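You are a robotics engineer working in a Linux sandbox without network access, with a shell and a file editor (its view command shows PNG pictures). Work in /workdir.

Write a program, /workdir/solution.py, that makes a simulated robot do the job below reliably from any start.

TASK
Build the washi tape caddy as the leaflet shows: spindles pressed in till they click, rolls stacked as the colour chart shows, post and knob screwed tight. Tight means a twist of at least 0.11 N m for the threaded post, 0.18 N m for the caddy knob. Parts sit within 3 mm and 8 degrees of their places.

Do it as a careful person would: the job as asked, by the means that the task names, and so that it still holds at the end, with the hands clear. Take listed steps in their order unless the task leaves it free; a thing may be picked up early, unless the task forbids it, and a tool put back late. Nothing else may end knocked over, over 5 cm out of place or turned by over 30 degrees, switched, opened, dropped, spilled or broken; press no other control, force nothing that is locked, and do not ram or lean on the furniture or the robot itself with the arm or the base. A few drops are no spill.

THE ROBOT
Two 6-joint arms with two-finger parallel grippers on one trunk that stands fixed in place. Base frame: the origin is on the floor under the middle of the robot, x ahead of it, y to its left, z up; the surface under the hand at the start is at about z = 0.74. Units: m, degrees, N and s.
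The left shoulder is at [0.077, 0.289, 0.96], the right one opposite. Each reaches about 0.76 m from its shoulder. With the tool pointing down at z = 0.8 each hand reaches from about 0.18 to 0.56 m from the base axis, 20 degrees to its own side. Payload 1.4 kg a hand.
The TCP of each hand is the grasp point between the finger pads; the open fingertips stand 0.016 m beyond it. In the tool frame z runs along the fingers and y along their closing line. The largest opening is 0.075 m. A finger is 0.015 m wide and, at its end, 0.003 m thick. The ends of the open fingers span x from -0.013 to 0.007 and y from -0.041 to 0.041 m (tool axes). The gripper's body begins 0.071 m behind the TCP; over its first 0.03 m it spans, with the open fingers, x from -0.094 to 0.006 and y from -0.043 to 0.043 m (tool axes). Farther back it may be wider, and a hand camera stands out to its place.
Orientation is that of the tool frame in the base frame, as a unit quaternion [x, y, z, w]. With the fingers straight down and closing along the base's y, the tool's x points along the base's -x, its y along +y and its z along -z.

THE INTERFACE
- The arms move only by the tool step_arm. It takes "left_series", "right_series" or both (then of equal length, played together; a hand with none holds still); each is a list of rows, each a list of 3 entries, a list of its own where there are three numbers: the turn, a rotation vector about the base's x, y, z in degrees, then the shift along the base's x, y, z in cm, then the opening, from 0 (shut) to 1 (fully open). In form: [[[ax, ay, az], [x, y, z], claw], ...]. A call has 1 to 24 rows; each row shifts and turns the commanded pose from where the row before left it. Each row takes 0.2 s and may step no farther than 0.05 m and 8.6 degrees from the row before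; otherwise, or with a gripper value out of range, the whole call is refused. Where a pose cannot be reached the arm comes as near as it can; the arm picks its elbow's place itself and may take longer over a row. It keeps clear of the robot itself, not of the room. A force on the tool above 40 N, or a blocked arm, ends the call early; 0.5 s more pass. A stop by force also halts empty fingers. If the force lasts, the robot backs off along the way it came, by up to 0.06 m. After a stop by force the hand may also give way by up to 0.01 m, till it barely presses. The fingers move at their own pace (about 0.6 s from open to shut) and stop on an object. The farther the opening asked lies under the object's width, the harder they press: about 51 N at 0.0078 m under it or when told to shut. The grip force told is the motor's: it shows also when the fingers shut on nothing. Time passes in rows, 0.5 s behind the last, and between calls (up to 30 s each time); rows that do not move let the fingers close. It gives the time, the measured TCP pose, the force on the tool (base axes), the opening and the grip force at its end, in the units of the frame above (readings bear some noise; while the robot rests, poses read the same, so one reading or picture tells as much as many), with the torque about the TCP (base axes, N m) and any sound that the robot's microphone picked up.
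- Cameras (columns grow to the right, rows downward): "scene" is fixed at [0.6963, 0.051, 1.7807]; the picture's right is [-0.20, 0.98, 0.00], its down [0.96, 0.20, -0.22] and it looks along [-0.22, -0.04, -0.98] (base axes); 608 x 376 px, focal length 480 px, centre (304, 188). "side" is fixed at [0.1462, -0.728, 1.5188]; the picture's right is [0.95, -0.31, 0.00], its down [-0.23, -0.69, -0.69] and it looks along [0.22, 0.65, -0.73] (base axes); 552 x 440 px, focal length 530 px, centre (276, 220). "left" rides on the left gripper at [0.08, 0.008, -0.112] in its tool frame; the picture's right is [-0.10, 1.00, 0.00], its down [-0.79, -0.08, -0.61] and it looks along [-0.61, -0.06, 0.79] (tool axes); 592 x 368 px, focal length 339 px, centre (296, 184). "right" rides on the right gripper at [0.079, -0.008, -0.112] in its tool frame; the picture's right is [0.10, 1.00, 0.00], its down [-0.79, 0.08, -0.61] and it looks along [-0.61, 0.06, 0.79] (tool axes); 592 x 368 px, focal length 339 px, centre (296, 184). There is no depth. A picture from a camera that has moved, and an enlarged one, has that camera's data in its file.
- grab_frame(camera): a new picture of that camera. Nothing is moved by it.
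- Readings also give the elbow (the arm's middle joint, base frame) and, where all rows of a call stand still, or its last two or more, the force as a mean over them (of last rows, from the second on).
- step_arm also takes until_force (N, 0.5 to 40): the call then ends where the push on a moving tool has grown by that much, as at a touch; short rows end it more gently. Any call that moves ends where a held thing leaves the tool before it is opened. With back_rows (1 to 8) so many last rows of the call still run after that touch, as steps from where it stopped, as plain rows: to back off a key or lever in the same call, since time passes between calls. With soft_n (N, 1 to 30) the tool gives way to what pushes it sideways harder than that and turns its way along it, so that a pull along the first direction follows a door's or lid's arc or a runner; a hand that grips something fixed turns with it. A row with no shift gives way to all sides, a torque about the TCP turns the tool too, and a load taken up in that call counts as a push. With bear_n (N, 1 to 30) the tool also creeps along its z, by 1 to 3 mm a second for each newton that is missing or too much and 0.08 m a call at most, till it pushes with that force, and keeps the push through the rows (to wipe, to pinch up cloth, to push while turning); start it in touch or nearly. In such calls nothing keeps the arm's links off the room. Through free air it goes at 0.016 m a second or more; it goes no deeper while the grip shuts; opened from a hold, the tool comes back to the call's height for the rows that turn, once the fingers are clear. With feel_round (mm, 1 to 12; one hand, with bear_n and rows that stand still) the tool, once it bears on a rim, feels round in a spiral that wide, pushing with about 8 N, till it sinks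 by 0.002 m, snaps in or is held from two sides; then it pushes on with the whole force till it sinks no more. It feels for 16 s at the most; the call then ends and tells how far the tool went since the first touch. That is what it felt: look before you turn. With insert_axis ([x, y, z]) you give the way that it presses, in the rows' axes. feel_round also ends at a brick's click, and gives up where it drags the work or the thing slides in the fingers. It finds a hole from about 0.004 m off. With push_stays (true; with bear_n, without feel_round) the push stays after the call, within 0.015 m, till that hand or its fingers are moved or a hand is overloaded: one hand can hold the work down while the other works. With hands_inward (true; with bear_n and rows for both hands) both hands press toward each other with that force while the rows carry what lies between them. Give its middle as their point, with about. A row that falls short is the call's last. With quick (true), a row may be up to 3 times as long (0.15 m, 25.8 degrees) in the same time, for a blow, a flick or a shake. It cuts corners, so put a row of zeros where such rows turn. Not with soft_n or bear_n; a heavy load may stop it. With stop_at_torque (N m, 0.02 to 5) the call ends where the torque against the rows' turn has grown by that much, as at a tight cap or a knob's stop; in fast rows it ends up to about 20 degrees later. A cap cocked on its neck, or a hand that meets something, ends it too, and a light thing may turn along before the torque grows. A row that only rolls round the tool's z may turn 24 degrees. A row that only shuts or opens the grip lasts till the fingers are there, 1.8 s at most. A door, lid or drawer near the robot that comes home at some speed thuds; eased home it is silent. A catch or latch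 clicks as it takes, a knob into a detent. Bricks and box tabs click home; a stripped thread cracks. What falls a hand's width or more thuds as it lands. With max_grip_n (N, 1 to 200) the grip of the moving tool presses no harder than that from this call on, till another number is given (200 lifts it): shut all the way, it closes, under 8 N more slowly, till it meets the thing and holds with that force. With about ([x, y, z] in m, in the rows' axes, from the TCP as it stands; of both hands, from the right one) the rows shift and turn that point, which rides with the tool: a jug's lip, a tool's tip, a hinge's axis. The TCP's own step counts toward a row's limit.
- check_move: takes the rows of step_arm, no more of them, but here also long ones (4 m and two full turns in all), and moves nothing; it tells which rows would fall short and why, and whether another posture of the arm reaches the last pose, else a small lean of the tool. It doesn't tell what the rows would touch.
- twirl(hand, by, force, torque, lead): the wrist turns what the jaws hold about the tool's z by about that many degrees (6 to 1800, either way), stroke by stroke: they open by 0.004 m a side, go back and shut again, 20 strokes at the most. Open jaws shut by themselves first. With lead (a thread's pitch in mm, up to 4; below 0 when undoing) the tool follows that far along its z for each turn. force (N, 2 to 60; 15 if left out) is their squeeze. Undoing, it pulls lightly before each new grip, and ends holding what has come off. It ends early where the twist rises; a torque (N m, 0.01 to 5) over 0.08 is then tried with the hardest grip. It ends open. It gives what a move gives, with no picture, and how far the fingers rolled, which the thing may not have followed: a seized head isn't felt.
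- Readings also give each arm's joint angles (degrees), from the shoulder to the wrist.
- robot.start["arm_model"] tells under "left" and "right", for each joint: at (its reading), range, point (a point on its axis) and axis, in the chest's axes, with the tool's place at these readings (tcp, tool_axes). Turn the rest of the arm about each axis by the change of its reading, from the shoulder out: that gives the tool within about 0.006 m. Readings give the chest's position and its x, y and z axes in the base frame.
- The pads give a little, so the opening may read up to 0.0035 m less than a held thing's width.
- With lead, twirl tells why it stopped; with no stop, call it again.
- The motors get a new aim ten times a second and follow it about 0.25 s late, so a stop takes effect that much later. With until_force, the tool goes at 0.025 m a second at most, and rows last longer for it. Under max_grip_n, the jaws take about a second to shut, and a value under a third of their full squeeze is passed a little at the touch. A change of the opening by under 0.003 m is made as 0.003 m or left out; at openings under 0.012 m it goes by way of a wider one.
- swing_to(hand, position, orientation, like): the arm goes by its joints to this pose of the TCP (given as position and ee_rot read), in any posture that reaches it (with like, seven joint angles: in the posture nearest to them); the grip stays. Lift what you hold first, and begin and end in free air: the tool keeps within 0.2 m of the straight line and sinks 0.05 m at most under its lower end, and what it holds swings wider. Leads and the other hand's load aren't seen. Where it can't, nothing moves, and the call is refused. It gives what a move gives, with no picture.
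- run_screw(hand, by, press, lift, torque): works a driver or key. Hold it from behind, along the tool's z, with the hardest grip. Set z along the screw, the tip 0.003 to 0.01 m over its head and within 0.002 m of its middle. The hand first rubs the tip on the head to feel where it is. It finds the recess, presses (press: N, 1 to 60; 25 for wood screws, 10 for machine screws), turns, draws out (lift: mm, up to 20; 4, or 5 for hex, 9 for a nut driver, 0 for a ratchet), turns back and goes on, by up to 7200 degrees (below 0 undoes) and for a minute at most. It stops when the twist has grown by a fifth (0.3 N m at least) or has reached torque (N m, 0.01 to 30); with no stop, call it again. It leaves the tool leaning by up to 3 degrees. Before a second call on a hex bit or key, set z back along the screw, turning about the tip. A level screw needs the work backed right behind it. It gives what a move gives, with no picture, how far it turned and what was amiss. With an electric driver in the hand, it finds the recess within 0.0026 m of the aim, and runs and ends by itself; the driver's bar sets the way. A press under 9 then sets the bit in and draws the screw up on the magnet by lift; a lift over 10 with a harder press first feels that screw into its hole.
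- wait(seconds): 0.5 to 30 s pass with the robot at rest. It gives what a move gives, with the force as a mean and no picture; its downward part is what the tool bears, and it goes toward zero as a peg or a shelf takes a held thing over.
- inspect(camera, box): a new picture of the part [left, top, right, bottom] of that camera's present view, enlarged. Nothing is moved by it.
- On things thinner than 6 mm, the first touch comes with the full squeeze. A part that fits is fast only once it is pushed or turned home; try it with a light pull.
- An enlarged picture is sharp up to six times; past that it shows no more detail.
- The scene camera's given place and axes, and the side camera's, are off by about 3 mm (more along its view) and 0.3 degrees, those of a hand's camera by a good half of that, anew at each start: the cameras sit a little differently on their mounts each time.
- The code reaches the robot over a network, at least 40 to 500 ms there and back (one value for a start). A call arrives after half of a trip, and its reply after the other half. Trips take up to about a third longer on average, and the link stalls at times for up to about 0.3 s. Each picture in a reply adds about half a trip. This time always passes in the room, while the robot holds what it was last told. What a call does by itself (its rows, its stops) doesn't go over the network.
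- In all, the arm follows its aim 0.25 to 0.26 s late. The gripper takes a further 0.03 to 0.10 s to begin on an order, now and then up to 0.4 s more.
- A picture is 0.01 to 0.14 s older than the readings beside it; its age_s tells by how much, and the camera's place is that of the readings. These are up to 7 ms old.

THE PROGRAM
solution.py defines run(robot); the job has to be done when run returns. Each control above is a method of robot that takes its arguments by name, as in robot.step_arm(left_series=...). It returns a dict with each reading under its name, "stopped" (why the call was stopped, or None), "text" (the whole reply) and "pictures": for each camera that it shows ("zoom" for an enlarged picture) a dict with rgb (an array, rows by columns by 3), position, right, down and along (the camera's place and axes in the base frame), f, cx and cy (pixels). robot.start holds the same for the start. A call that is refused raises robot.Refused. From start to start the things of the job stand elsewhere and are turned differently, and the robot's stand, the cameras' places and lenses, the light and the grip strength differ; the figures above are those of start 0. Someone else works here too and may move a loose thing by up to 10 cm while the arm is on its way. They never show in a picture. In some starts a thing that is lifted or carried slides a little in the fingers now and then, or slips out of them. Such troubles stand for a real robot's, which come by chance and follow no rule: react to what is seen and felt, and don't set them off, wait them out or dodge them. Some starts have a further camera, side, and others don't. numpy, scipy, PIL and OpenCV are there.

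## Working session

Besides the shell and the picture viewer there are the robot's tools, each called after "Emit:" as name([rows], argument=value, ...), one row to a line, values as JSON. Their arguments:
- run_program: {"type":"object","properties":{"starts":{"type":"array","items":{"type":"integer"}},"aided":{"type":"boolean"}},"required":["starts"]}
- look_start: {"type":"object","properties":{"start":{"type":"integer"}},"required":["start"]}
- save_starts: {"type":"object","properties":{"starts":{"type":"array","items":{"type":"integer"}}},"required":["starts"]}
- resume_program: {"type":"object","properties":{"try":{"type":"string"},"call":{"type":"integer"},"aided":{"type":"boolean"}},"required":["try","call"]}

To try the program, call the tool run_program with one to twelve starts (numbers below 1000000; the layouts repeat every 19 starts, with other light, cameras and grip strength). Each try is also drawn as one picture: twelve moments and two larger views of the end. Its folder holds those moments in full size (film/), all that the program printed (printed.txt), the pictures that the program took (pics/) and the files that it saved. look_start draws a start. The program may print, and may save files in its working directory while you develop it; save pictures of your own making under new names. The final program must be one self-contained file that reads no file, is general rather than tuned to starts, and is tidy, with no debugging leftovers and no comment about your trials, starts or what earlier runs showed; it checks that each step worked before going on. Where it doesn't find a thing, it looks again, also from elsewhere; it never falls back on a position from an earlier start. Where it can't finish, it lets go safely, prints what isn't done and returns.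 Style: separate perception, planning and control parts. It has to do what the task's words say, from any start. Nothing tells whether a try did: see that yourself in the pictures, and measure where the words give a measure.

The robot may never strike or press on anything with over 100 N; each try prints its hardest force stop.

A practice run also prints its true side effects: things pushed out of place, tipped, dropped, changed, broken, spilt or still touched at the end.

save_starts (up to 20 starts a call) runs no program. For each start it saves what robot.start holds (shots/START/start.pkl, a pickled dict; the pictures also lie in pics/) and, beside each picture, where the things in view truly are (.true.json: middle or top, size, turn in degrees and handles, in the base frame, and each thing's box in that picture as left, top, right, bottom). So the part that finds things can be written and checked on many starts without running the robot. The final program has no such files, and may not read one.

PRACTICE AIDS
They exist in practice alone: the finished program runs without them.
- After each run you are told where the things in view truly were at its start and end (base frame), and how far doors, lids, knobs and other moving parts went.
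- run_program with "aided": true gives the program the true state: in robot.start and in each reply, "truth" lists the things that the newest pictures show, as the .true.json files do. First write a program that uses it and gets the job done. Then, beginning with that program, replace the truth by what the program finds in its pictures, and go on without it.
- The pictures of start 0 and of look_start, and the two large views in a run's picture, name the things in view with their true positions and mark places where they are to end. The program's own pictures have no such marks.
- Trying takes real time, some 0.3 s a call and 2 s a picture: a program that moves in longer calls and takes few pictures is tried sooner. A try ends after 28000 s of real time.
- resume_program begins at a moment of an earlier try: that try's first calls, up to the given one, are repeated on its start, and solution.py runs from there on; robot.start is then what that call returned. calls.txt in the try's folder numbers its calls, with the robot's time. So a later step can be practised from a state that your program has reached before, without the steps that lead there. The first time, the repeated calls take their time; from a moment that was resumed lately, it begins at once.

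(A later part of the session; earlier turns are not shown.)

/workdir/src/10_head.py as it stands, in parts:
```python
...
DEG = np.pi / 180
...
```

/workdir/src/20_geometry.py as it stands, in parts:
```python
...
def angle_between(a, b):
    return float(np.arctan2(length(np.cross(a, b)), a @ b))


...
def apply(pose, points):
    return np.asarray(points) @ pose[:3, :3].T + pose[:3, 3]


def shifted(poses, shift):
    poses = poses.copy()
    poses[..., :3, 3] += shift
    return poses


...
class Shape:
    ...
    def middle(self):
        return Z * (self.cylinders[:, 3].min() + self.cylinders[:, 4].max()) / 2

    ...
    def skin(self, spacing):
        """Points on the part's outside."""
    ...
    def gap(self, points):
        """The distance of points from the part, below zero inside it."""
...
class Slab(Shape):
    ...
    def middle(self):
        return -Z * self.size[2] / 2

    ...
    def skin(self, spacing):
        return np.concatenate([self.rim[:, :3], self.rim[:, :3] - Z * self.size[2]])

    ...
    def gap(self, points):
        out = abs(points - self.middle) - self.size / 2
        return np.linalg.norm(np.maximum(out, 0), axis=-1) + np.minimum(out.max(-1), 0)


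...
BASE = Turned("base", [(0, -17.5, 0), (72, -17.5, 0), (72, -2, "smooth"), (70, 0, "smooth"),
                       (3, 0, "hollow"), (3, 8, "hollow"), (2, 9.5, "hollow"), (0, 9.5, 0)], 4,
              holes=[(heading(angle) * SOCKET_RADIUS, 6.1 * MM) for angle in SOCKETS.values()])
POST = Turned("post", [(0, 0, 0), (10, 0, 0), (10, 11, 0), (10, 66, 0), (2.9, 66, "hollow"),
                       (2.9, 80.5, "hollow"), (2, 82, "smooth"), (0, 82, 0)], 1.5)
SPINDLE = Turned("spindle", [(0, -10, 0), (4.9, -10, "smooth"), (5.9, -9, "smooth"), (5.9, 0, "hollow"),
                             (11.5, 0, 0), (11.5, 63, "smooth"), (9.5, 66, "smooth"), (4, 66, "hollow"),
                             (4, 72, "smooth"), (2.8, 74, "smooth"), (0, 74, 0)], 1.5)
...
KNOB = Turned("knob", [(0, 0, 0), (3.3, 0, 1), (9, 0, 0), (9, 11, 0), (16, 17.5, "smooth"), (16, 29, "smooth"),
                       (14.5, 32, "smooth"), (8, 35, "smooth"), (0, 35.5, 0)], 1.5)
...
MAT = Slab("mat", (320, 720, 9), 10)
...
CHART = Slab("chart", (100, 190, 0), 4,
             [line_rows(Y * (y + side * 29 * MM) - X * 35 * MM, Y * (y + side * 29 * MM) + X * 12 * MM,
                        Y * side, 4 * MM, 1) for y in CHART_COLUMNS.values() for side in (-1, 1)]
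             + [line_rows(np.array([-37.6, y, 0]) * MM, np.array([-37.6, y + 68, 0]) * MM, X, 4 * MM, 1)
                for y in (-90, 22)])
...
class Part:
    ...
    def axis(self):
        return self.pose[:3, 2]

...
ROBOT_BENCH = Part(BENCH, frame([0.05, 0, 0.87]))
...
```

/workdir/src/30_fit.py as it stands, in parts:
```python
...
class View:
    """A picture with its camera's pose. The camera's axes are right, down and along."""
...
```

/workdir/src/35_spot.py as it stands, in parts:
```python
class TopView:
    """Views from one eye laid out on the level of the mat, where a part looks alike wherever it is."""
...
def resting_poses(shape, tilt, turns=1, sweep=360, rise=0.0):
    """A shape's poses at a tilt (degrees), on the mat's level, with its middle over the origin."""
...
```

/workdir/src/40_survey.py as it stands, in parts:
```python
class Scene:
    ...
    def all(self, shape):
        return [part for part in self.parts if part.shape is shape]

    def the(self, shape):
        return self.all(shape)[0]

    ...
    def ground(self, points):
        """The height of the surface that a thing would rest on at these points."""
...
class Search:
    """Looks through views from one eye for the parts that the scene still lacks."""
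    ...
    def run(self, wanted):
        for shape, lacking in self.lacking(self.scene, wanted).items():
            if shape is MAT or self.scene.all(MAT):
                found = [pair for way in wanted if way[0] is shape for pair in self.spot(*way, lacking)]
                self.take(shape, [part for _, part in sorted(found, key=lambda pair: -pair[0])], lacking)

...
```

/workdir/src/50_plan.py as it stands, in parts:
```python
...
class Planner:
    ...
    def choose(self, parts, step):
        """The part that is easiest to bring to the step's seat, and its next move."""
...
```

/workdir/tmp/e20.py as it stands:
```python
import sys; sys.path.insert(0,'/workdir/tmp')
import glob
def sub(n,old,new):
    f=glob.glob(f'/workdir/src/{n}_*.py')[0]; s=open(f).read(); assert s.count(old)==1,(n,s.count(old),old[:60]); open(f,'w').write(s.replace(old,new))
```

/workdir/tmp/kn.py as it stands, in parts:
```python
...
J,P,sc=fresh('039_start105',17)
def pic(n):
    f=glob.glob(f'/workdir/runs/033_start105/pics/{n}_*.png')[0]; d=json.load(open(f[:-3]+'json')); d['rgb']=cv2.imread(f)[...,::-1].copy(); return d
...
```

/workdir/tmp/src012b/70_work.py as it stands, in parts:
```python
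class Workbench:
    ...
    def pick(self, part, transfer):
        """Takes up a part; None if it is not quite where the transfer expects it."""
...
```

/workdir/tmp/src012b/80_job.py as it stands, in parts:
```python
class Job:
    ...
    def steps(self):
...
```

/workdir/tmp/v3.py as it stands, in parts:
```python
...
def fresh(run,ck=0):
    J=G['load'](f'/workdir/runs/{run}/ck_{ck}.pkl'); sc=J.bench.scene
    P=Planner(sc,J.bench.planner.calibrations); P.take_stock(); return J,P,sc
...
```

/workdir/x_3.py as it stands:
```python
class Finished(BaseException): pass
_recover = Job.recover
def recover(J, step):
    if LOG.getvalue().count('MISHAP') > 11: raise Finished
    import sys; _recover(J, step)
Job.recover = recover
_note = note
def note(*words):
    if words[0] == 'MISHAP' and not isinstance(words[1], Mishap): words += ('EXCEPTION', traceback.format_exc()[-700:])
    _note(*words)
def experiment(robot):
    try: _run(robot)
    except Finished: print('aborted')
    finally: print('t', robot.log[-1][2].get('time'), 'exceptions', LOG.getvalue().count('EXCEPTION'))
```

View /workdir/tmp/o.png

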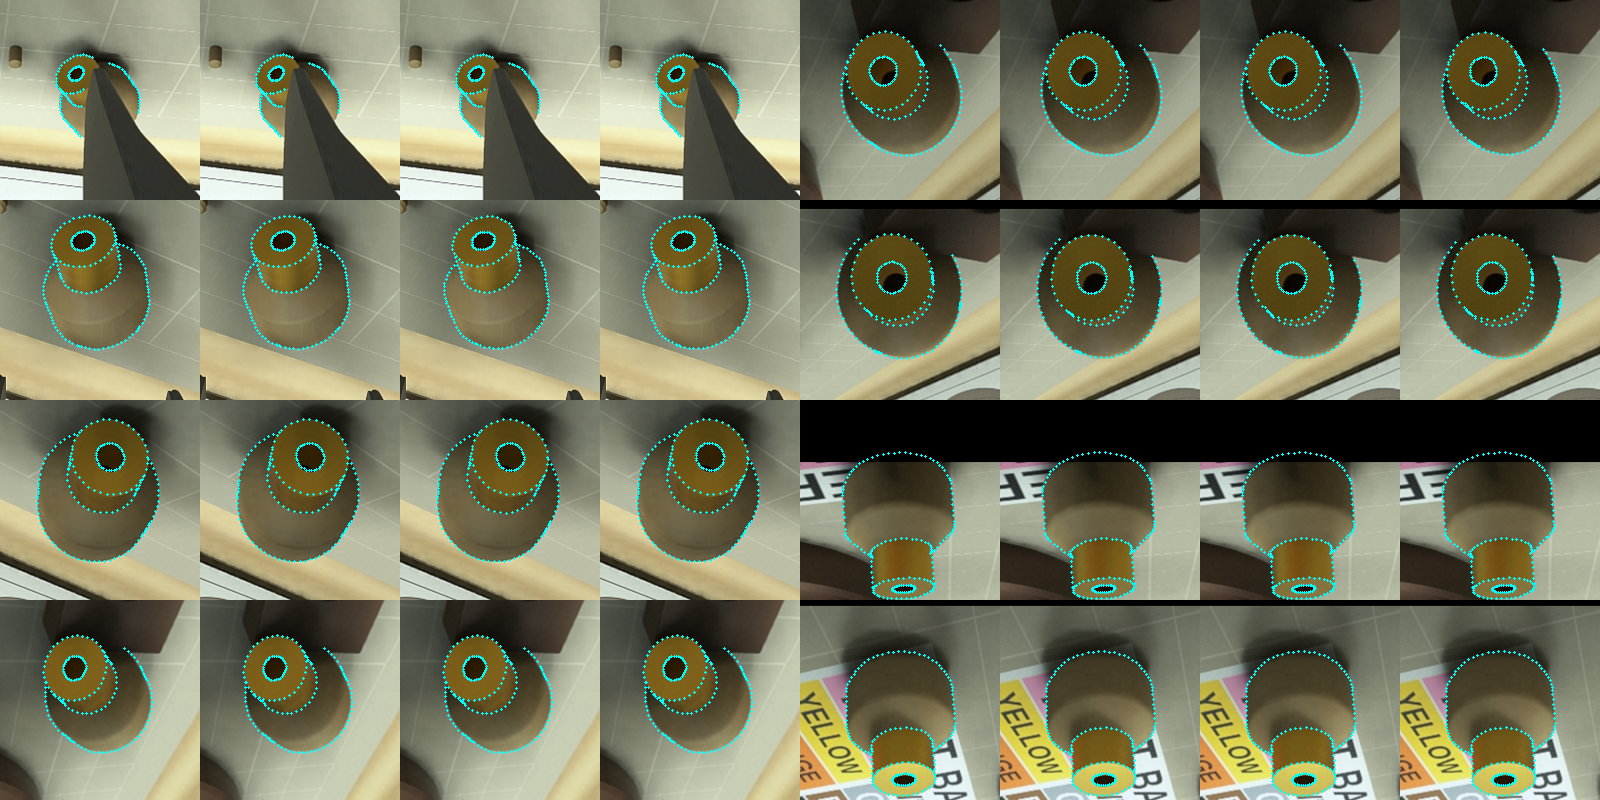

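```bash
cd /workdir/tmp; cat > kn3.py <<'E'
from v3 import *
from kn import *
def sview(n):
    return View(pic(n))
kn=sc.the(KNOB); sc.parts.remove(kn)
sp=Search.spot
def spot(s,sh,least,way,*a):
    r=sp(s,sh,0,way,*a)
    if sh is KNOB: print('   ',way[0],[(round(float(m),2),p.middle.round(3).tolist(),p.axis.round(1).tolist()) for m,p in sorted(r,key=lambda x:-x[0])[:3]])
    return [x for x in r if x[0]>least]
Search.spot=spot
wanted=Search.USUAL+[w for w in Search.FALLEN if w[0] is KNOB]
for a in (539,549,568,625,715,757,787,817):
    views=[sview(n) for n in range(a,a+9)]
    print(a); Search(sc,views,[ROBOT_BENCH]).run(wanted)
    for k in sc.all(KNOB):
        p,T=P.choose([k],J.steps[0]); print('  ->',k.middle.round(3),k.axis,T.hand,T.cost,T.stop is not None); sc.parts.remove(k)
E
python kn3.py
```

```text
539
    0 [(0.48, [0.562, -0.168, 0.766], [-0.0, 0.0, 1.0]), (0.21, [0.352, 0.301, 0.762], [0.0, -0.4, 0.9]), (0.17, [0.279, 0.104, 0.758], [-0.0, 0.0, 1.0])]
    90 [(0.6, [0.562, -0.169, 0.765], [0.8, 0.6, -0.0]), (0.34, [0.208, 0.538, 0.756], [1.0, -0.0, -0.0]), (0.33, [0.208, 0.485, 0.756], [1.0, -0.0, -0.0])]
    180 [(0.44, [0.566, -0.166, 0.766], [-0.0, -0.0, -1.0]), (0.2, [0.503, -0.337, 0.766], [0.0, 0.0, -1.0]), (0.13, [0.205, 0.352, 0.758], [-0.0, 0.0, -1.0])]
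  -> [ 0.56 -0.17  0.77] [ 0.82  0.58 -0.  ] left inf False
549
    0 [(0.48, [0.562, -0.168, 0.766], [-0.0, 0.0, 1.0]), (0.22, [0.366, 0.301, 0.762], [0.0, -0.4, 0.9]), (0.17, [0.279, 0.105, 0.758], [-0.0, 0.0, 1.0])]
    90 [(0.6, [0.562, -0.169, 0.765], [0.8, 0.6, -0.0]), (0.35, [0.208, 0.558, 0.756], [1.0, -0.0, -0.0]), (0.34, [0.208, 0.543, 0.756], [1.0, 0.0, -0.0])]
    180 [(0.42, [0.566, -0.166, 0.766], [-0.0, -0.0, -1.0]), (0.21, [0.503, -0.337, 0.766], [0.0, 0.0, -1.0]), (0.13, [0.205, 0.363, 0.758], [-0.0, -0.0, -1.0])]
  -> [ 0.56 -0.17  0.77] [ 0.82  0.58 -0.  ] left inf False
568
    0 [(0.49, [0.562, -0.168, 0.766], [-0.0, 0.0, 1.0]), (0.21, [0.367, 0.302, 0.759], [0.0, -0.5, 0.9]), (0.21, [0.353, 0.301, 0.762], [0.0, -0.4, 0.9])]
    90 [(0.6, [0.562, -0.169, 0.765], [0.8, 0.6, -0.0]), (0.34, [0.208, 0.554, 0.756], [1.0, -0.0, -0.0]), (0.34, [0.208, 0.501, 0.756], [1.0, -0.0, -0.0])]
    180 [(0.43, [0.566, -0.166, 0.766], [-0.0, -0.0, -1.0]), (0.21, [0.503, -0.337, 0.766], [0.0, 0.0, -1.0]), (0.13, [0.205, 0.356, 0.758], [-0.0, -0.0, -1.0])]
  -> [ 0.56 -0.17  0.77] [ 0.82  0.58 -0.  ] left inf False
625
    0 [(0.37, [0.551, 0.031, 0.766], [0.0, -0.0, 1.0]), (0.22, [0.366, 0.301, 0.761], [0.0, -0.4, 0.9]), (0.17, [0.28, 0.107, 0.758], [0.0, 0.0, 1.0])]
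    90 [(0.34, [0.208, 0.574, 0.756], [1.0, 0.0, -0.0]), (0.34, [0.208, 0.55, 0.756], [1.0, -0.0, 0.0]), (0.33, [0.208, 0.501, 0.756], [1.0, -0.0, -0.0])]
    180 [(0.33, [0.555, 0.025, 0.766], [0.0, -0.0, -1.0]), (0.22, [0.503, -0.337, 0.766], [0.0, -0.0, -1.0]), (0.13, [0.205, 0.355, 0.758], [-0.0, -0.0, -1.0])]
715
    0 [(0.56, [0.39, 0.013, 0.766], [-0.0, -0.0, 1.0]), (0.17, [0.351, 0.298, 0.766], [-0.0, -0.0, 1.0]), (0.16, [0.279, 0.104, 0.758], [-0.0, 0.0, 1.0])]
    90 [(0.34, [0.208, 0.544, 0.756], [1.0, 0.0, -0.0]), (0.34, [0.208, 0.574, 0.756], [1.0, 0.0, -0.0]), (0.33, [0.208, 0.485, 0.756], [1.0, -0.0, -0.0])]
    180 [(0.52, [0.392, 0.015, 0.766], [0.0, 0.0, -1.0]), (0.21, [0.503, -0.337, 0.766], [0.0, 0.0, -1.0]), (0.13, [0.205, 0.351, 0.758], [-0.0, -0.0, -1.0])]
  -> [0.39 0.01 0.77] [-0. -0.  1.] right 0.3369371696242577 False
757
    0 [(0.59, [0.396, 0.014, 0.766], [-0.0, -0.0, 1.0]), (0.21, [0.324, 0.302, 0.76], [-0.0, -0.4, 0.9]), (0.17, [0.279, 0.105, 0.758], [-0.0, 0.0, 1.0])]
    90 [(0.34, [0.208, 0.556, 0.756], [1.0, -0.0, -0.0]), (0.34, [0.208, 0.538, 0.756], [1.0, -0.0, -0.0]), (0.34, [0.208, 0.48, 0.756], [1.0, -0.0, -0.0])]
    180 [(0.54, [0.398, 0.016, 0.766], [0.0, 0.0, -1.0]), (0.21, [0.503, -0.337, 0.766], [0.0, 0.0, -1.0]), (0.13, [0.205, 0.461, 0.758], [-0.0, -0.0, -1.0])]
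  -> [0.4  0.01 0.77] [-0. -0.  1.] right 0.33583576914768565 False
787
    0 [(0.59, [0.396, 0.014, 0.766], [-0.0, -0.0, 1.0]), (0.19, [0.352, 0.3, 0.762], [-0.0, -0.3, 0.9]), (0.17, [0.279, 0.105, 0.758], [-0.0, 0.0, 1.0])]
    90 [(0.34, [0.208, 0.577, 0.756], [1.0, 0.0, -0.0]), (0.33, [0.208, 0.546, 0.756], [1.0, -0.0, -0.0]), (0.33, [0.208, 0.502, 0.756], [1.0, -0.0, -0.0])]
    180 [(0.54, [0.398, 0.016, 0.766], [0.0, 0.0, -1.0]), (0.17, [0.504, -0.339, 0.766], [0.0, -0.0, -1.0]), (0.13, [0.206, 0.482, 0.758], [-0.0, -0.0, -1.0])]
  -> [0.4  0.01 0.77] [-0. -0.  1.] right 0.3358606559864671 False
817
    0 [(0.59, [0.396, 0.014, 0.766], [-0.0, -0.0, 1.0]), (0.22, [0.365, 0.301, 0.762], [0.0, -0.4, 0.9]), (0.21, [0.353, 0.301, 0.762], [0.0, -0.4, 0.9])]
    90 [(0.34, [0.208, 0.542, 0.756], [1.0, 0.0, -0.0]), (0.33, [0.208, 0.575, 0.756], [1.0, 0.0, -0.0]), (0.33, [0.208, 0.502, 0.756], [1.0, -0.0, -0.0])]
    180 [(0.54, [0.398, 0.016, 0.766], [0.0, 0.0, -1.0]), (0.21, [0.503, -0.337, 0.766], [0.0, 0.0, -1.0]), (0.13, [0.205, 0.358, 0.758], [-0.0, -0.0, -1.0])]
  -> [0.4  0.01 0.77] [-0. -0.  1.] right 0.3358322921121514 False
```

```bash
cd /workdir/tmp; python - <<'E'
from e20 import sub
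sub('50','''        lying = part.axis[2] < {SPINDLE: np.inf, POST: 0.5, KNOB: -0.5}.get(shape, -np.inf)
''','''        lying = shape is SPINDLE or (shape in (POST, KNOB) and part.axis[2] < 0.5)
''')
E
cat > kp.py <<'E'
from v3 import *
for run in sys.argv[1:]:
    J,P,sc=fresh(run,17); kn=sc.the(KNOB); b=sc.the(BASE).pose[:3,3]; step=J.steps[0]; rng=np.random.default_rng(1)
    print(run,b)
    for k in range(14):
        while True:
            pose=resting_poses(KNOB,(90,90,180)[k%3],24)[rng.integers(24)]
            xy=b[:2]+[0.02,-0.08]+rng.uniform(-.13,.13,2)
            if k==0 and '105' in run: pose=resting_poses(KNOB,90,10)[1]; xy=[.562,-.169]
            kn.pose=shifted(pose,np.r_[xy,sc.ground(np.r_[xy,0])-TopView.LEVEL])
            if min(o.gap(apply(kn.pose,KNOB.skin(.004))).min() for o in sc.parts if o is not kn and o.shape not in (MAT,CHART))>0.002: break
        out=f'{kn.middle[:2]-b[:2]} {kn.axis}'; t=time.time()
        for n in range(3):
            p,T=P.choose([kn],step); out+=f' | {T.hand[0]} {T.cost:.1f} lean {angle_between(T.pick[:3,2],-kn.axis)/DEG:.0f}'
            if T.stop is None: break
            kn.pose=T.stop; out+=f' -> {kn.middle[:2]} {kn.axis}'
        print('  ',out,f'{time.time()-t:.0f}s',flush=True)
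E
python kp.py 039_start105 032_start97 > kp0.txt & python kp.py 032_start91 032_start95 > kp1.txt; wait; cat kp0.txt kp1.txt
```

```text
039_start105 [ 0.49 -0.07  0.77]
   [ 0.08 -0.1 ] [0.81 0.59 0.  ] | r 3.9 lean 115 -> [0.39 0.02] [0.87 0.5  0.  ] | l 2.1 lean 75 1s
   [ 0.14 -0.13] [-1.  0.  0.] | r 5.0 lean 45 0s
   [ 0.11 -0.1 ] [ 0. -0. -1.] | r 8.8 lean 135 -> [0.44 0.05] [0.87 0.5  0.  ] | l 3.0 lean 75 9s
   [ 0.03 -0.2 ] [-0.87  0.5   0.  ] | r 3.5 lean 45 0s
   [ 0.03 -0.12] [ 0.5  -0.87  0.  ] | r 3.0 lean 75 0s
   [ 0.09 -0.13] [-0. -0. -1.] | r 8.6 lean 135 -> [0.44 0.05] [0.87 0.5  0.  ] | l 3.0 lean 75 8s
   [-0.08 -0.11] [0.87 0.5  0.  ] | r 3.8 lean 105 -> [0.39 0.02] [0.87 0.5  0.  ] | l 2.1 lean 75 1s
   [-0.06 -0.14] [-0.87  0.5   0.  ] | r 3.5 lean 45 0s
   [-0.04 -0.08] [ 0.  0. -1.] | r 8.4 lean 135 -> [0.44 0.05] [0.87 0.5  0.  ] | l 3.0 lean 75 9s
   [0.14 0.04] [-0. -1.  0.] | r 171.0 lean 45 -> [0.44 0.05] [-0.87 -0.5   0.  ] | l 1.9 lean 55 8s
   [ 0.03 -0.14] [0.87 0.5  0.  ] | r 3.7 lean 105 -> [0.39 0.02] [0.87 0.5  0.  ] | l 2.1 lean 75 1s
   [-0.08 -0.05] [-0.  0. -1.] | l 4.8 lean 125 -> [0.39 0.02] [0.87 0.5  0.  ] | l 2.1 lean 75 1s
   [ 0.09 -0.05] [-1.  0.  0.] | r 11.2 lean 75 -> [0.35 0.05] [-0. -1.  0.] | l 1.8 lean 75 8s
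   [-0.1  -0.07] [-0. -1.  0.] | r 1.5 lean 50 0s
032_start97 [ 0.64 -0.07  0.77]
   [ 0.14 -0.17] [-0.97  0.26  0.  ] | r 2004.7 lean 25 -> [0.53 0.09] [-0.5  -0.87  0.  ] | l 3.5 lean 75 5s
   [ 0.14 -0.13] [-1.  0.  0.] | l inf lean 135 4s
   [ 0.11 -0.1 ] [ 0. -0. -1.] | r 1003.5 lean 105 -> [ 0.48 -0.12] [ 0.5  -0.87  0.  ] | r 2.2 lean 75 3s
   [ 0.03 -0.2 ] [-0.87  0.5   0.  ] | r 3.9 lean 45 -> [0.48 0.  ] [-0.87  0.5   0.  ] | r 2.4 lean 75 1s
   [ 0.03 -0.12] [ 0.5  -0.87  0.  ] | l inf lean 135 4s
   [ 0.09 -0.13] [-0. -0. -1.] | r 39.7 lean 125 -> [ 0.48 -0.12] [ 0.5  -0.87  0.  ] | r 2.2 lean 75 5s
   [-0.08 -0.11] [0.87 0.5  0.  ] | r 4.2 lean 115 -> [ 0.48 -0.06] [-0.5   0.87  0.  ] | r 2.5 lean 75 1s
   [-0.06 -0.14] [-0.87  0.5   0.  ] | r 3.9 lean 45 -> [0.48 0.  ] [-0.87  0.5   0.  ] | r 2.4 lean 75 1s
   [-0.04 -0.08] [ 0.  0. -1.] | r 9.1 lean 135 -> [0.48 0.06] [0.5  0.87 0.  ] | l 2.9 lean 75 5s
   [0.14 0.04] [-0. -1.  0.] | l inf lean 135 4s
   [ 0.03 -0.14] [0.87 0.5  0.  ] | r 4.4 lean 135 -> [0.48 0.06] [0.5  0.87 0.  ] | l 2.9 lean 75 1s
   [-0.08 -0.05] [-0.  0. -1.] | r 4.9 lean 125 -> [ 0.48 -0.12] [0. 1. 0.] | r 3.4 lean 75 2s
   [ 0.09 -0.05] [-1.  0.  0.] | r 1005.7 lean 35 -> [0.48 0.06] [-0.5  -0.87  0.  ] | l 2.9 lean 75 4s
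   [-0.1  -0.07] [-0. -1.  0.] | r 2.2 lean 75 0s
032_start91 [0.44 0.09 0.77]
   [ 0.14 -0.17] [-0.97  0.26  0.  ] | r 5.1 lean 45 -> [ 0.51 -0.03] [-0.87 -0.5   0.  ] | l 2.7 lean 50 8s
   [ 0.14 -0.13] [-1.  0.  0.] | r 4.0 lean 45 -> [ 0.39 -0.03] [-0.87  0.5   0.  ] | r 1.6 lean 50 1s
   [ 0.11 -0.1 ] [ 0. -0. -1.] | r 17.6 lean 135 -> [ 0.3  -0.03] [-0.5   0.87  0.  ] | r 1.7 lean 70 7s
   [ 0.03 -0.2 ] [-0.87  0.5   0.  ] | r 3.3 lean 50 0s
   [ 0.03 -0.12] [ 0.5  -0.87  0.  ] | r 2.0 lean 75 0s
   [ 0.09 -0.13] [-0. -0. -1.] | r 8.8 lean 135 -> [ 0.39 -0.03] [1. 0. 0.] | r 3.5 lean 75 6s
   [-0.08 -0.11] [0.87 0.5  0.  ] | l 4.5 lean 85 -> [ 0.39 -0.03] [-0.5   0.87  0.  ] | r 3.0 lean 75 1s
   [-0.06 -0.14] [-0.87  0.5   0.  ] | r 1.6 lean 50 0s
   [-0.04 -0.08] [ 0.  0. -1.] | l 8.4 lean 135 -> [ 0.36 -0.12] [ 0.5  -0.87  0.  ] | r 1.5 lean 50 6s
   [0.14 0.04] [-0. -1.  0.] | l 133.7 lean 115 -> [0.35 0.  ] [ 0.87 -0.5   0.  ] | r 1.7 lean 75 7s
   [ 0.03 -0.14] [0.87 0.5  0.  ] | r 4.5 lean 115 -> [ 0.39 -0.03] [-0.5   0.87  0.  ] | r 3.0 lean 75 1s
   [-0.08 -0.05] [-0.  0. -1.] | r 4.5 lean 125 -> [ 0.39 -0.03] [-0.5   0.87  0.  ] | r 3.0 lean 75 1s
   [ 0.09 -0.05] [-1.  0.  0.] | r 11.7 lean 65 -> [ 0.39 -0.03] [-0.87 -0.5   0.  ] | l 1.5 lean 50 6s
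   [-0.1  -0.07] [-0. -1.  0.] | l 2.3 lean 75 0s
032_start95 [ 0.53 -0.06  0.77]
   [ 0.14 -0.17] [-0.97  0.26  0.  ] | r 4.9 lean 45 -> [0.41 0.  ] [-0.87  0.5   0.  ] | r 1.0 lean 50 1s
   [ 0.14 -0.13] [-1.  0.  0.] | r 4.3 lean 45 -> [0.41 0.  ] [-0.87  0.5   0.  ] | r 1.0 lean 50 1s
   [ 0.11 -0.1 ] [ 0. -0. -1.] | r 5.5 lean 135 -> [0.38 0.05] [ 0.87 -0.5   0.  ] | l 2.7 lean 75 7s
   [ 0.03 -0.2 ] [-0.87  0.5   0.  ] | r 3.8 lean 75 -> [0.41 0.  ] [-0.5   0.87  0.  ] | r 2.0 lean 75 1s
   [ 0.03 -0.12] [ 0.5  -0.87  0.  ] | r 4.8 lean 95 -> [0.41 0.  ] [0.87 0.5  0.  ] | l 2.7 lean 70 0s
   [ 0.09 -0.13] [-0. -0. -1.] | r 5.5 lean 135 -> [0.38 0.05] [ 0.87 -0.5   0.  ] | l 2.7 lean 75 5s
   [-0.08 -0.11] [0.87 0.5  0.  ] | r 4.2 lean 105 -> [0.41 0.  ] [0.87 0.5  0.  ] | l 2.7 lean 70 1s
   [-0.06 -0.14] [-0.87  0.5   0.  ] | l 3.2 lean 45 -> [0.41 0.  ] [0.5  0.87 0.  ] | l 1.7 lean 55 1s
   [-0.04 -0.08] [ 0.  0. -1.] | r 5.5 lean 135 -> [0.38 0.05] [ 0.87 -0.5   0.  ] | l 2.7 lean 75 5s
   [0.14 0.04] [-0. -1.  0.] | l inf lean 135 5s
   [ 0.03 -0.14] [0.87 0.5  0.  ] | r 4.2 lean 115 -> [0.41 0.  ] [0.87 0.5  0.  ] | l 2.7 lean 70 0s
   [-0.08 -0.05] [-0.  0. -1.] | l 4.7 lean 125 -> [0.41 0.  ] [0.87 0.5  0.  ] | l 2.7 lean 70 0s
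   [ 0.09 -0.05] [-1.  0.  0.] | r 17.8 lean 55 -> [0.38 0.05] [-0.5  -0.87  0.  ] | l 1.8 lean 60 5s
   [-0.1  -0.07] [-0. -1.  0.] | r 1.6 lean 50 0s
```

```bash
cd /workdir; ls; cat build.sh; wc -l src/*; cmp solution.py tmp/final_033.py && echo same; diff -r src tmp/src_033
```

```text
build.sh
calib1.py
calib2.py
calib3.py
calib4.py
dev.py
devlib.py
e2.py
e3.py
e4.py
lib0.py
meas.py
measure2.py
mock.py
mont.py
pics
replay.py
runs
shots
solution.py
src
start0
t_cal.py
t_cal2.py
t_cal3.py
t_fing.py
t_plan.py
t_show.py
t_spot.py
t_spot2.py
t_within.py
tmp
x_1.py
x_10.py
x_2.py
x_3.py
x_4.py
x_5.py
x_6.py
x_7.py
x_8.py
x_9.py
x_collect.py
x_dev.py
x_lib.py
#!/bin/bash
# ./build.sh            final program (log lines stripped)
# ./build.sh x_3.py     program with the development harness
cd /workdir
if [ $# -gt 0 ]; then cat src/[0-9]*.py x_dev.py "$@" > solution.py
else cat src/[0-9]*.py | grep -Ev '^\s*(note|ckpt)\(' > solution.py; fi
    25 src/10_head.py
   483 src/20_geometry.py
    89 src/25_linkage.py
   300 src/30_fit.py
   114 src/35_spot.py
   333 src/40_survey.py
   111 src/45_calibrate.py
   493 src/50_plan.py
   220 src/60_arm.py
   520 src/70_work.py
   146 src/80_job.py
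    14 src/90_run.py
  2848 total
same
diff -r src/20_geometry.py tmp/src_033/20_geometry.py
320c320
< KNOB = Turned("knob", [(0, 0, 0), (3.3, 0, 1), (9, 0, 0), (9, 11, 0), (16, 17.5, "smooth"), (16, 29, "smooth"),
---
> KNOB = Turned("knob", [(0, 0, 0), (9, 0, 0), (9, 11, 0), (16, 17.5, "smooth"), (16, 29, "smooth"),
373,374c373
<         waist = {SPINDLE: POST_HEIGHT / 2, POST: POST_HEIGHT / 2, KNOB: 23.25 * MM}.get(self.shape)
<         return [self.at(self.pose @ frame(Z * 2 * waist, turn(X * np.pi)))] if waist else []
---
>         return [self.at(self.pose @ frame(Z * POST_HEIGHT, turn(X * np.pi)))] * (self.shape in (SPINDLE, POST))
diff -r src/40_survey.py tmp/src_033/40_survey.py
121,123d120
<     if part.shape is KNOB and (fit.support < Fit.CLEAR or part.axis[2] < 0.9):
<         tumbled = fit_tumbled(part, view, blockers)
<         fit = tumbled if tumbled.support > 0.55 and tumbled.merit > 1.15 * fit.merit else fit
125,137d121
< 
< 
< def fit_tumbled(part, view, blockers):
<     """The fit of a stubby part in a hand's view, whichever way up it has come to rest near its place."""
<     ground, fits = apply(part.pose, part.shape.skin(3 * MM))[:, 2].min(), []
<     for tilt in (0, 70, 90, 110, 180):
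<         guess = part.at(resting_poses(part.shape, tilt, rise=ground - TopView.LEVEL)[0])
<         guess.pose = shifted(guess.pose, view.onto_level(part.middle, guess.middle[2]) - guess.middle)
<         turns = turns_within(np.pi * (0 < tilt < 180), 12 * DEG, Z, guess.middle)
<         fits.append(seek_edges([guess], [view], guess.middle, spread(0.4, 2.5) + rest_doubt(guess, 1.5), 1.5 * MM,
<                                blockers, shifts_within(24 * MM, 2 * MM, X, Y), turns))
<         fits[-1].motion = fits[-1].motion @ guess.pose @ inverse(part.pose)
<     return best_of(*fits)
diff -r src/50_plan.py tmp/src_033/50_plan.py
351c351
<         lying = shape is SPINDLE or (shape in (POST, KNOB) and part.axis[2] < 0.5)
---
>         lying = shape is SPINDLE or (shape is POST and part.axis[2] < 0.5)
```

```bash
cd /workdir; cat x_8.py; echo ------; cat x_9.py; echo -----; cat x_10.py; echo ----; cat x_3.py; grep -n CKPT runs/039_start105/notes.txt
```

```text
class Finished(BaseException): pass
_recover = Job.recover
def recover(J, step):
    if LOG.getvalue().count('MISHAP') > 22: raise Finished
    import sys; _recover(J, step)
Job.recover = recover
_note = note
def note(*words):
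    if words[0] == 'MISHAP' and not isinstance(words[1], Mishap): words += ('EXCEPTION', traceback.format_exc()[-700:])
    _note(*words)
def experiment(robot):
    try: _run(robot)
    except Finished: print('aborted')
    finally: print('t', robot.log[-1][2].get('time'), 'exceptions', LOG.getvalue().count('EXCEPTION'))
# drops put in on purpose: the claw opens for some rows while a part is lifted or carried
_fetch, _play, _present = Handling.fetch, Arm.play, Handling.present
DROP = {'plan': None, 'armed': None}
def fetch(H, step):
    if DROP['plan'] is None:
        rng = np.random.default_rng(int(abs(H.bench.link.robot.start['left_position'][1]) * 1e4)); DROP['rng'] = rng
        names = ['post', rng.choice(['back', 'left', 'right']) + ' spindle', *[c + ' roll' for c in rng.choice(['black', 'grey', 'red', 'yellow', 'blue', 'green'], 2, replace=False)], 'plate', 'knob']
        DROP['plan'] = {n: ('lift' if rng.random() < 0.55 else 'travel') for n in names if rng.random() < 0.8}
        DROP['plan'].setdefault('knob', 'lift'); print('drops', DROP['plan'])
    DROP['armed'] = DROP['plan'].pop(step.name, None); DROP['seen'] = 0
    try: return _fetch(H, step)
    except BaseException:
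        if DROP['armed']: DROP['plan'][step.name] = DROP['armed']
        raise
def play(arm, **options):
    if DROP['armed'] and arm.held and len(arm.rows) > 2:
        DROP['seen'] += 1
        if DROP['seen'] == {'lift': 1, 'travel': 2}[DROP['armed']]:
            k = max(1, int(len(arm.rows) * (DROP['rng'].uniform(0.5, 0.9) if DROP['armed'] == 'lift' else DROP['rng'].uniform(0.15, 0.5))))
            claw = min(1.0, (arm.opening + 0.012) / 0.075)
            arm.rows = arm.rows[:k] + [[r[0], r[1], claw] for r in arm.rows[k:k + 2]] + [[[0, 0, 0], [0, 0, 0], c] for c in (claw, claw, 0, 0, 0, 0, 0)]
            note('DROP', arm.held.name, DROP['armed'], k); DROP['armed'] = None
            _play(arm); arm.wanted = arm.aim = arm.joints
            return 'the held thing left the tool'
    return _play(arm, **options)
Handling.fetch, Arm.play = fetch, play
------
def experiment(robot):
    J = load(PATH); J.steps[COUNT:] = []; J.steps[0].failures = []; J.troubles = (Mishap, robot.Refused, ValueError, LookupError)
    J.work(); J.withdraw()
-----
PATH, COUNT = '/workdir/runs/029_start74/ck_3.pkl', 1
----
class Finished(BaseException): pass
_recover = Job.recover
def recover(J, step):
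    if LOG.getvalue().count('MISHAP') > 11: raise Finished
    import sys; _recover(J, step)
Job.recover = recover
_note = note
def note(*words):
    if words[0] == 'MISHAP' and not isinstance(words[1], Mishap): words += ('EXCEPTION', traceback.format_exc()[-700:])
    _note(*words)
def experiment(robot):
    try: _run(robot)
    except Finished: print('aborted')
    finally: print('t', robot.log[-1][2].get('time'), 'exceptions', LOG.getvalue().count('EXCEPTION'))
5:[45] CKPT 0 cpu 32.64
73:[143] CKPT 1 cpu 46.83
99:[167] CKPT 2 cpu 53.92
135:[207] CKPT 3 cpu 92.41
169:[244] CKPT 4 cpu 103.4
186:[262] CKPT 5 cpu 108.5
203:[280] CKPT 6 cpu 113.9
220:[297] CKPT 7 cpu 119.4
237:[314] CKPT 8 cpu 124.9
254:[333] CKPT 9 cpu 132.7
271:[350] CKPT 10 cpu 140.1
293:[387] CKPT 11 cpu 176.1
310:[407] CKPT 12 cpu 182.6
327:[424] CKPT 13 cpu 191.1
344:[443] CKPT 14 cpu 198.2
361:[460] CKPT 15 cpu 206.7
378:[477] CKPT 16 cpu 216.7
403:[501] CKPT 17 cpu 227.6
493:[634] CKPT 18 cpu 278.6
```

```bash
cd /workdir; cat x_dev.py; cat src/10_head.py src/80_job.py src/90_run.py
```

```text
# ---------------- dev harness
import pickle, io, traceback, time, os, sys
np.set_printoptions(precision=2, suppress=True, linewidth=200)
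SHAPES = {s.name: s for s in (MAT, CHART, BASE, RACK, PLATE, ROLL, POST, SPINDLE, KNOB, BENCH, LEAFLET)}
class Rec:
    def __init__(s, robot, first=0):
        s.robot, s.start, s.Refused, s.log, s.n = robot, robot.start, robot.Refused, [('start', {}, s.pack(robot.start))], first
    def pack(s, r):
        r = dict(r); r['pictures'] = {k: dict(p, rgb=cv2.imencode('.png', np.ascontiguousarray(p['rgb']), [cv2.IMWRITE_PNG_COMPRESSION, 1])[1]) for k, p in (r.get('pictures') or {}).items()}; return r
    def __getattr__(s, name):
        def f(**a):
            s.n += 1; r = getattr(s.robot, name)(**a); s.log.append((name, a, s.pack(r)))
            extra = [l for l in r['text'].split('\n') if not l.startswith(('time', 'left_', 'right_', 'chest', 'left joints', 'right joints'))]
            if name not in ('grab_frame', 'inspect') and (extra or r['stopped']): LOG.write(f'   [{s.n}] {r["stopped"]} {extra}\n')
            return r
        return f
LOG = io.StringIO(); REC = None
def fmt(w):
    if isinstance(w, Fit): return f'sup={w.support:.2f}/{w.seen} d={dif(w.motion @ frame(apply(inverse(w.motion), w.pivot)), frame(apply(inverse(w.motion), w.pivot)))} sd={np.sqrt(np.diag(w.covariance)) / UN}'
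    if isinstance(w, float): return f'{w:.4g}'
    return str(w)
UN = np.r_[[DEG] * 3, [MM] * 3]
def dif(a, b): return difference(a, b) / UN
def note(*words): LOG.write(f'[{REC.n if REC else 0}] ' + ' '.join(map(fmt, words)) + '\n')
class Pk(pickle.Pickler):
    def persistent_id(s, o):
        if isinstance(o, Rec): return 'robot'
        if isinstance(o, Shape) and SHAPES.get(o.name) is o: return o.name
    def reducer_override(s, o):
        if isinstance(o, type) and globals().get(o.__name__) is o and o.__module__ == Pk.__module__: return eval, (f'__import__("builtins").DEVG["{o.__name__}"]',)
        return NotImplemented
class Un(pickle.Unpickler):
    def persistent_load(s, i): return REC if i == 'robot' else SHAPES[i]
import builtins; builtins.DEVG = globals()
def ckpt(obj, name):
    if getattr(REC.robot, 'replay', False) is not True:
        Pk(open(f'ck_{name}.pkl', 'wb')).dump((REC.n, obj))
    note('CKPT', name, 'cpu', time.process_time())
def load(path):
    REC.n, obj = Un(open(path, 'rb')).load(); return obj
_run = run
def run(robot):
    global REC
    REC = Rec(robot)
    try: experiment(REC)
    except Exception: print(traceback.format_exc()[-900:])
    finally:
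        if getattr(robot, 'replay', False) is not True:
            pickle.dump(REC.log, open('record.pkl', 'wb')); open('notes.txt', 'w').write(LOG.getvalue())
        print('calls', REC.n, 'cpu', round(time.process_time()))
"""Builds the washi tape caddy: post, spindles, rolls, plate and knob.

The file has four parts. GEOMETRY holds the shapes of the parts and of the gripper.
PERCEPTION finds those shapes in pictures. PLANNING chooses grasps and ways.
CONTROL moves the arms, and checks each step of the leaflet before it goes on.
Poses are 4 x 4 matrices, lengths are in metres unless they are marked MM.
"""
import contextlib
import functools
import itertools

import cv2
import numpy as np
from scipy.optimize import least_squares, linear_sum_assignment
from scipy.spatial import ConvexHull
from scipy.spatial.transform import Rotation

cv2.setNumThreads(1)

MM = 0.001
DEG = np.pi / 180
X, Y, Z = np.eye(3)
HANDS = ("left", "right")


class Job:
    """Goes through the steps of the leaflet, and puts right what goes wrong."""

    ATTEMPTS = 9

    def __init__(self, robot):
        self.bench = Workbench(robot)
        self.hands, self.steps = Handling(self.bench), None
        self.troubles = (Mishap, robot.Refused, ValueError, LookupError)

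    def prepare(self):
        """Finds the parts, reads the chart and calibrates the arms."""
        bench, scene = self.bench, self.bench.scene
        chart = None
        for _ in range(3):
            if chart is None or not scene.all(BASE):
                views = bench.survey(Search.USUAL)
                chart = read_chart(scene, views, bench.own_parts()) if scene.all(CHART) else None
        if not scene.all(BASE):
            raise Mishap("the base is not found")
        base = scene.the(BASE)
        base.pose = frame(base.pose[:3, 3], turn(Z * wrap(bearing(base.pose[:3, 0]), 120 * DEG)))
        bench.assembly = [base]
        bench.planner.take_stock()
        note("parts", len(scene.parts), chart)
        for arm in bench.arms.values():
            for view, gripper in bench.calibrate(arm):
                if Search.lacking(scene, Search.USUAL):
                    Search.within_sight(scene, view, gripper).run(Search.USUAL)
                if chart is None and scene.all(CHART):
                    chart = read_chart(scene, [view], [gripper])
            note("calibration", len(arm.calibration.sightings), arm.calibration.offsets / DEG, len(scene.parts))
        bench.search_closely(Search.USUAL)
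        bench.planner.take_stock()
        if chart is None:
            raise Mishap("the colour chart can't be read")
        self.steps = leaflet_steps(chart)
        ckpt(self, 0)

    def work(self):
        """Does the steps in their order; after a mishap it puts things right and tries the step again."""
        while self.steps:
            step = self.steps[0]
            for attempt in range(self.ATTEMPTS):
                try:
                    note("STEP", step.name, self.bench.link.reply["time"])
                    if attempt:
                        self.recover(step)
                    self.perform(step)
                    break
                except self.troubles as trouble:
                    note("MISHAP", trouble)
                    print(f"{step.name}: {trouble}")
                    step.failures += [self.hands.last_hold] * (self.hands.last_hold is not None)
            else:
                raise Mishap(f"the {step.name} has failed {self.ATTEMPTS} times")
            self.bench.assembly.append(step.part)
            self.steps.pop(0)
            ckpt(self, len(self.bench.assembly) - 1)

    def withdraw(self):
        """Leaves the hands empty and clear of the table, whatever state the work is in."""
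        for _ in range(3):
            with contextlib.suppress(*self.troubles):
                if self.steps:
                    self.empty_hands(self.steps[0])
                return self.bench.park()

    def perform(self, step):
        """Does a step, or what is left of it, and checks that the part is home."""
        bench, hands = self.bench, self.hands
        if step.part is None:
            arm = hands.fetch(step)
            release = hands.present(arm, step)
            hands.engage(arm, step, release)
        else:
            seat = bench.base.pose @ step.seat
            if step.part.pose[2, 3] - seat[2, 3] < step.tolerance and (step.fastened or not GRASPS[step.shape].push):
                return
            bench.link.clicked = False
            arm = hands.regrasp(step)
            release = inverse(bench.base.pose) @ step.part.pose
            release[:3, 3] = step.seat[:3, 3]
        make_fast = {POST: hands.screw_home, KNOB: hands.screw_home, SPINDLE: hands.press_home}
        make_fast.get(step.shape, hands.slide_home)(arm, step, release)
        step.part.pose = hands.over(step, release, 0)
        if not bench.see_seated(step.part, step, bench.both_views(arm, step.part)) < step.tolerance:
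            raise Mishap(f"the {step.name} is not seen to be home")

    def empty_hands(self, step):
        """Lets go of what is on its seat, lays down what else is held, and lifts the hands clear."""
        bench = self.bench
        for arm in bench.arms.values():
            arm.rows = []
            if arm.held is None or arm.held is step.part or not arm.spans(arm.held.shape):
                if arm.asked == 0:
                    arm.lead(arm.wanted[None])
                    arm.queue()
                    arm.open(min(max(arm.opening, GRASPS[step.shape].width) + 8 * MM, Gripper.FULL_OPENING))
            rise = bench.base.pose[2, 3] + 0.12 - arm.pose[2, 3]
            if arm.held:
                rise = min(rise + 0.03, 25 * MM)
            if rise > 5 * MM:
                with contextlib.suppress(Blocked):
                    arm.move(bench.planner.way_out(arm.hand, arm.pose, rise), pace=0.012)
            if arm.held:
                self.hands.set_down(arm, bench.planner.stops(arm.held))

    def recover(self, step):
        """Frees the hands, and finds out anew where the base and the loose parts are."""
        bench, scene = self.bench, self.bench.scene
        self.empty_hands(step)
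        if self.hands.handled in scene.parts and self.hands.handled not in bench.assembly:
            scene.parts.remove(self.hands.handled)
            bench.lost.append(self.hands.handled)
        bench.find_assembly()
        if step.part and self.on_seat(step):
            return
        wanted = Search.USUAL + [way for way in Search.FALLEN if way[0] is step.shape]
        bench.survey(wanted)
        if self.lacks(step) and not self.on_seat(step):
            bench.search_closely([way for way in wanted if way[0] is step.shape])
            if self.lacks(step):
                bench.phantoms.clear()

    def lacks(self, step):
        """Whether fewer parts of the step's kind are known than the steps that are left need."""
        needed = [other for other in self.steps if (other.shape, other.colour) == (step.shape, step.colour)]
        return len(self.bench.loose(step)) < len(needed)

    def on_seat(self, step):
        """Looks from both sides whether the step's part stands on its seat, and notes it if so."""
        bench = self.bench
        part = Part(step.shape, bench.base.pose @ step.seat, step.colour)
        for arm in bench.arms.values():
            bench.post_lookout(arm)
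        views = [bench.watch(arm, [part.at(raised(part.pose, step.entries[0]))]) for arm in bench.arms.values()]
        views = [view for view in views if view]
        if views and np.isfinite(bench.see_seated(part, step, views)):
            bench.scene.parts.append(part)
            step.part = self.hands.handled = part
        else:
            step.part, step.fastened = None, False
        return step.part is not None


def run(robot):
    job = Job(robot)
    try:
        job.prepare()
        job.work()
    except job.troubles as trouble:
        print(f"Stopped: {trouble}.")
    job.withdraw()
    if job.steps is None:
        print("Not done: the whole caddy.")
    elif job.steps:
        print("Not done: " + ", ".join(step.name for step in job.steps) + ".")
    else:
        print("The caddy is built.")
```

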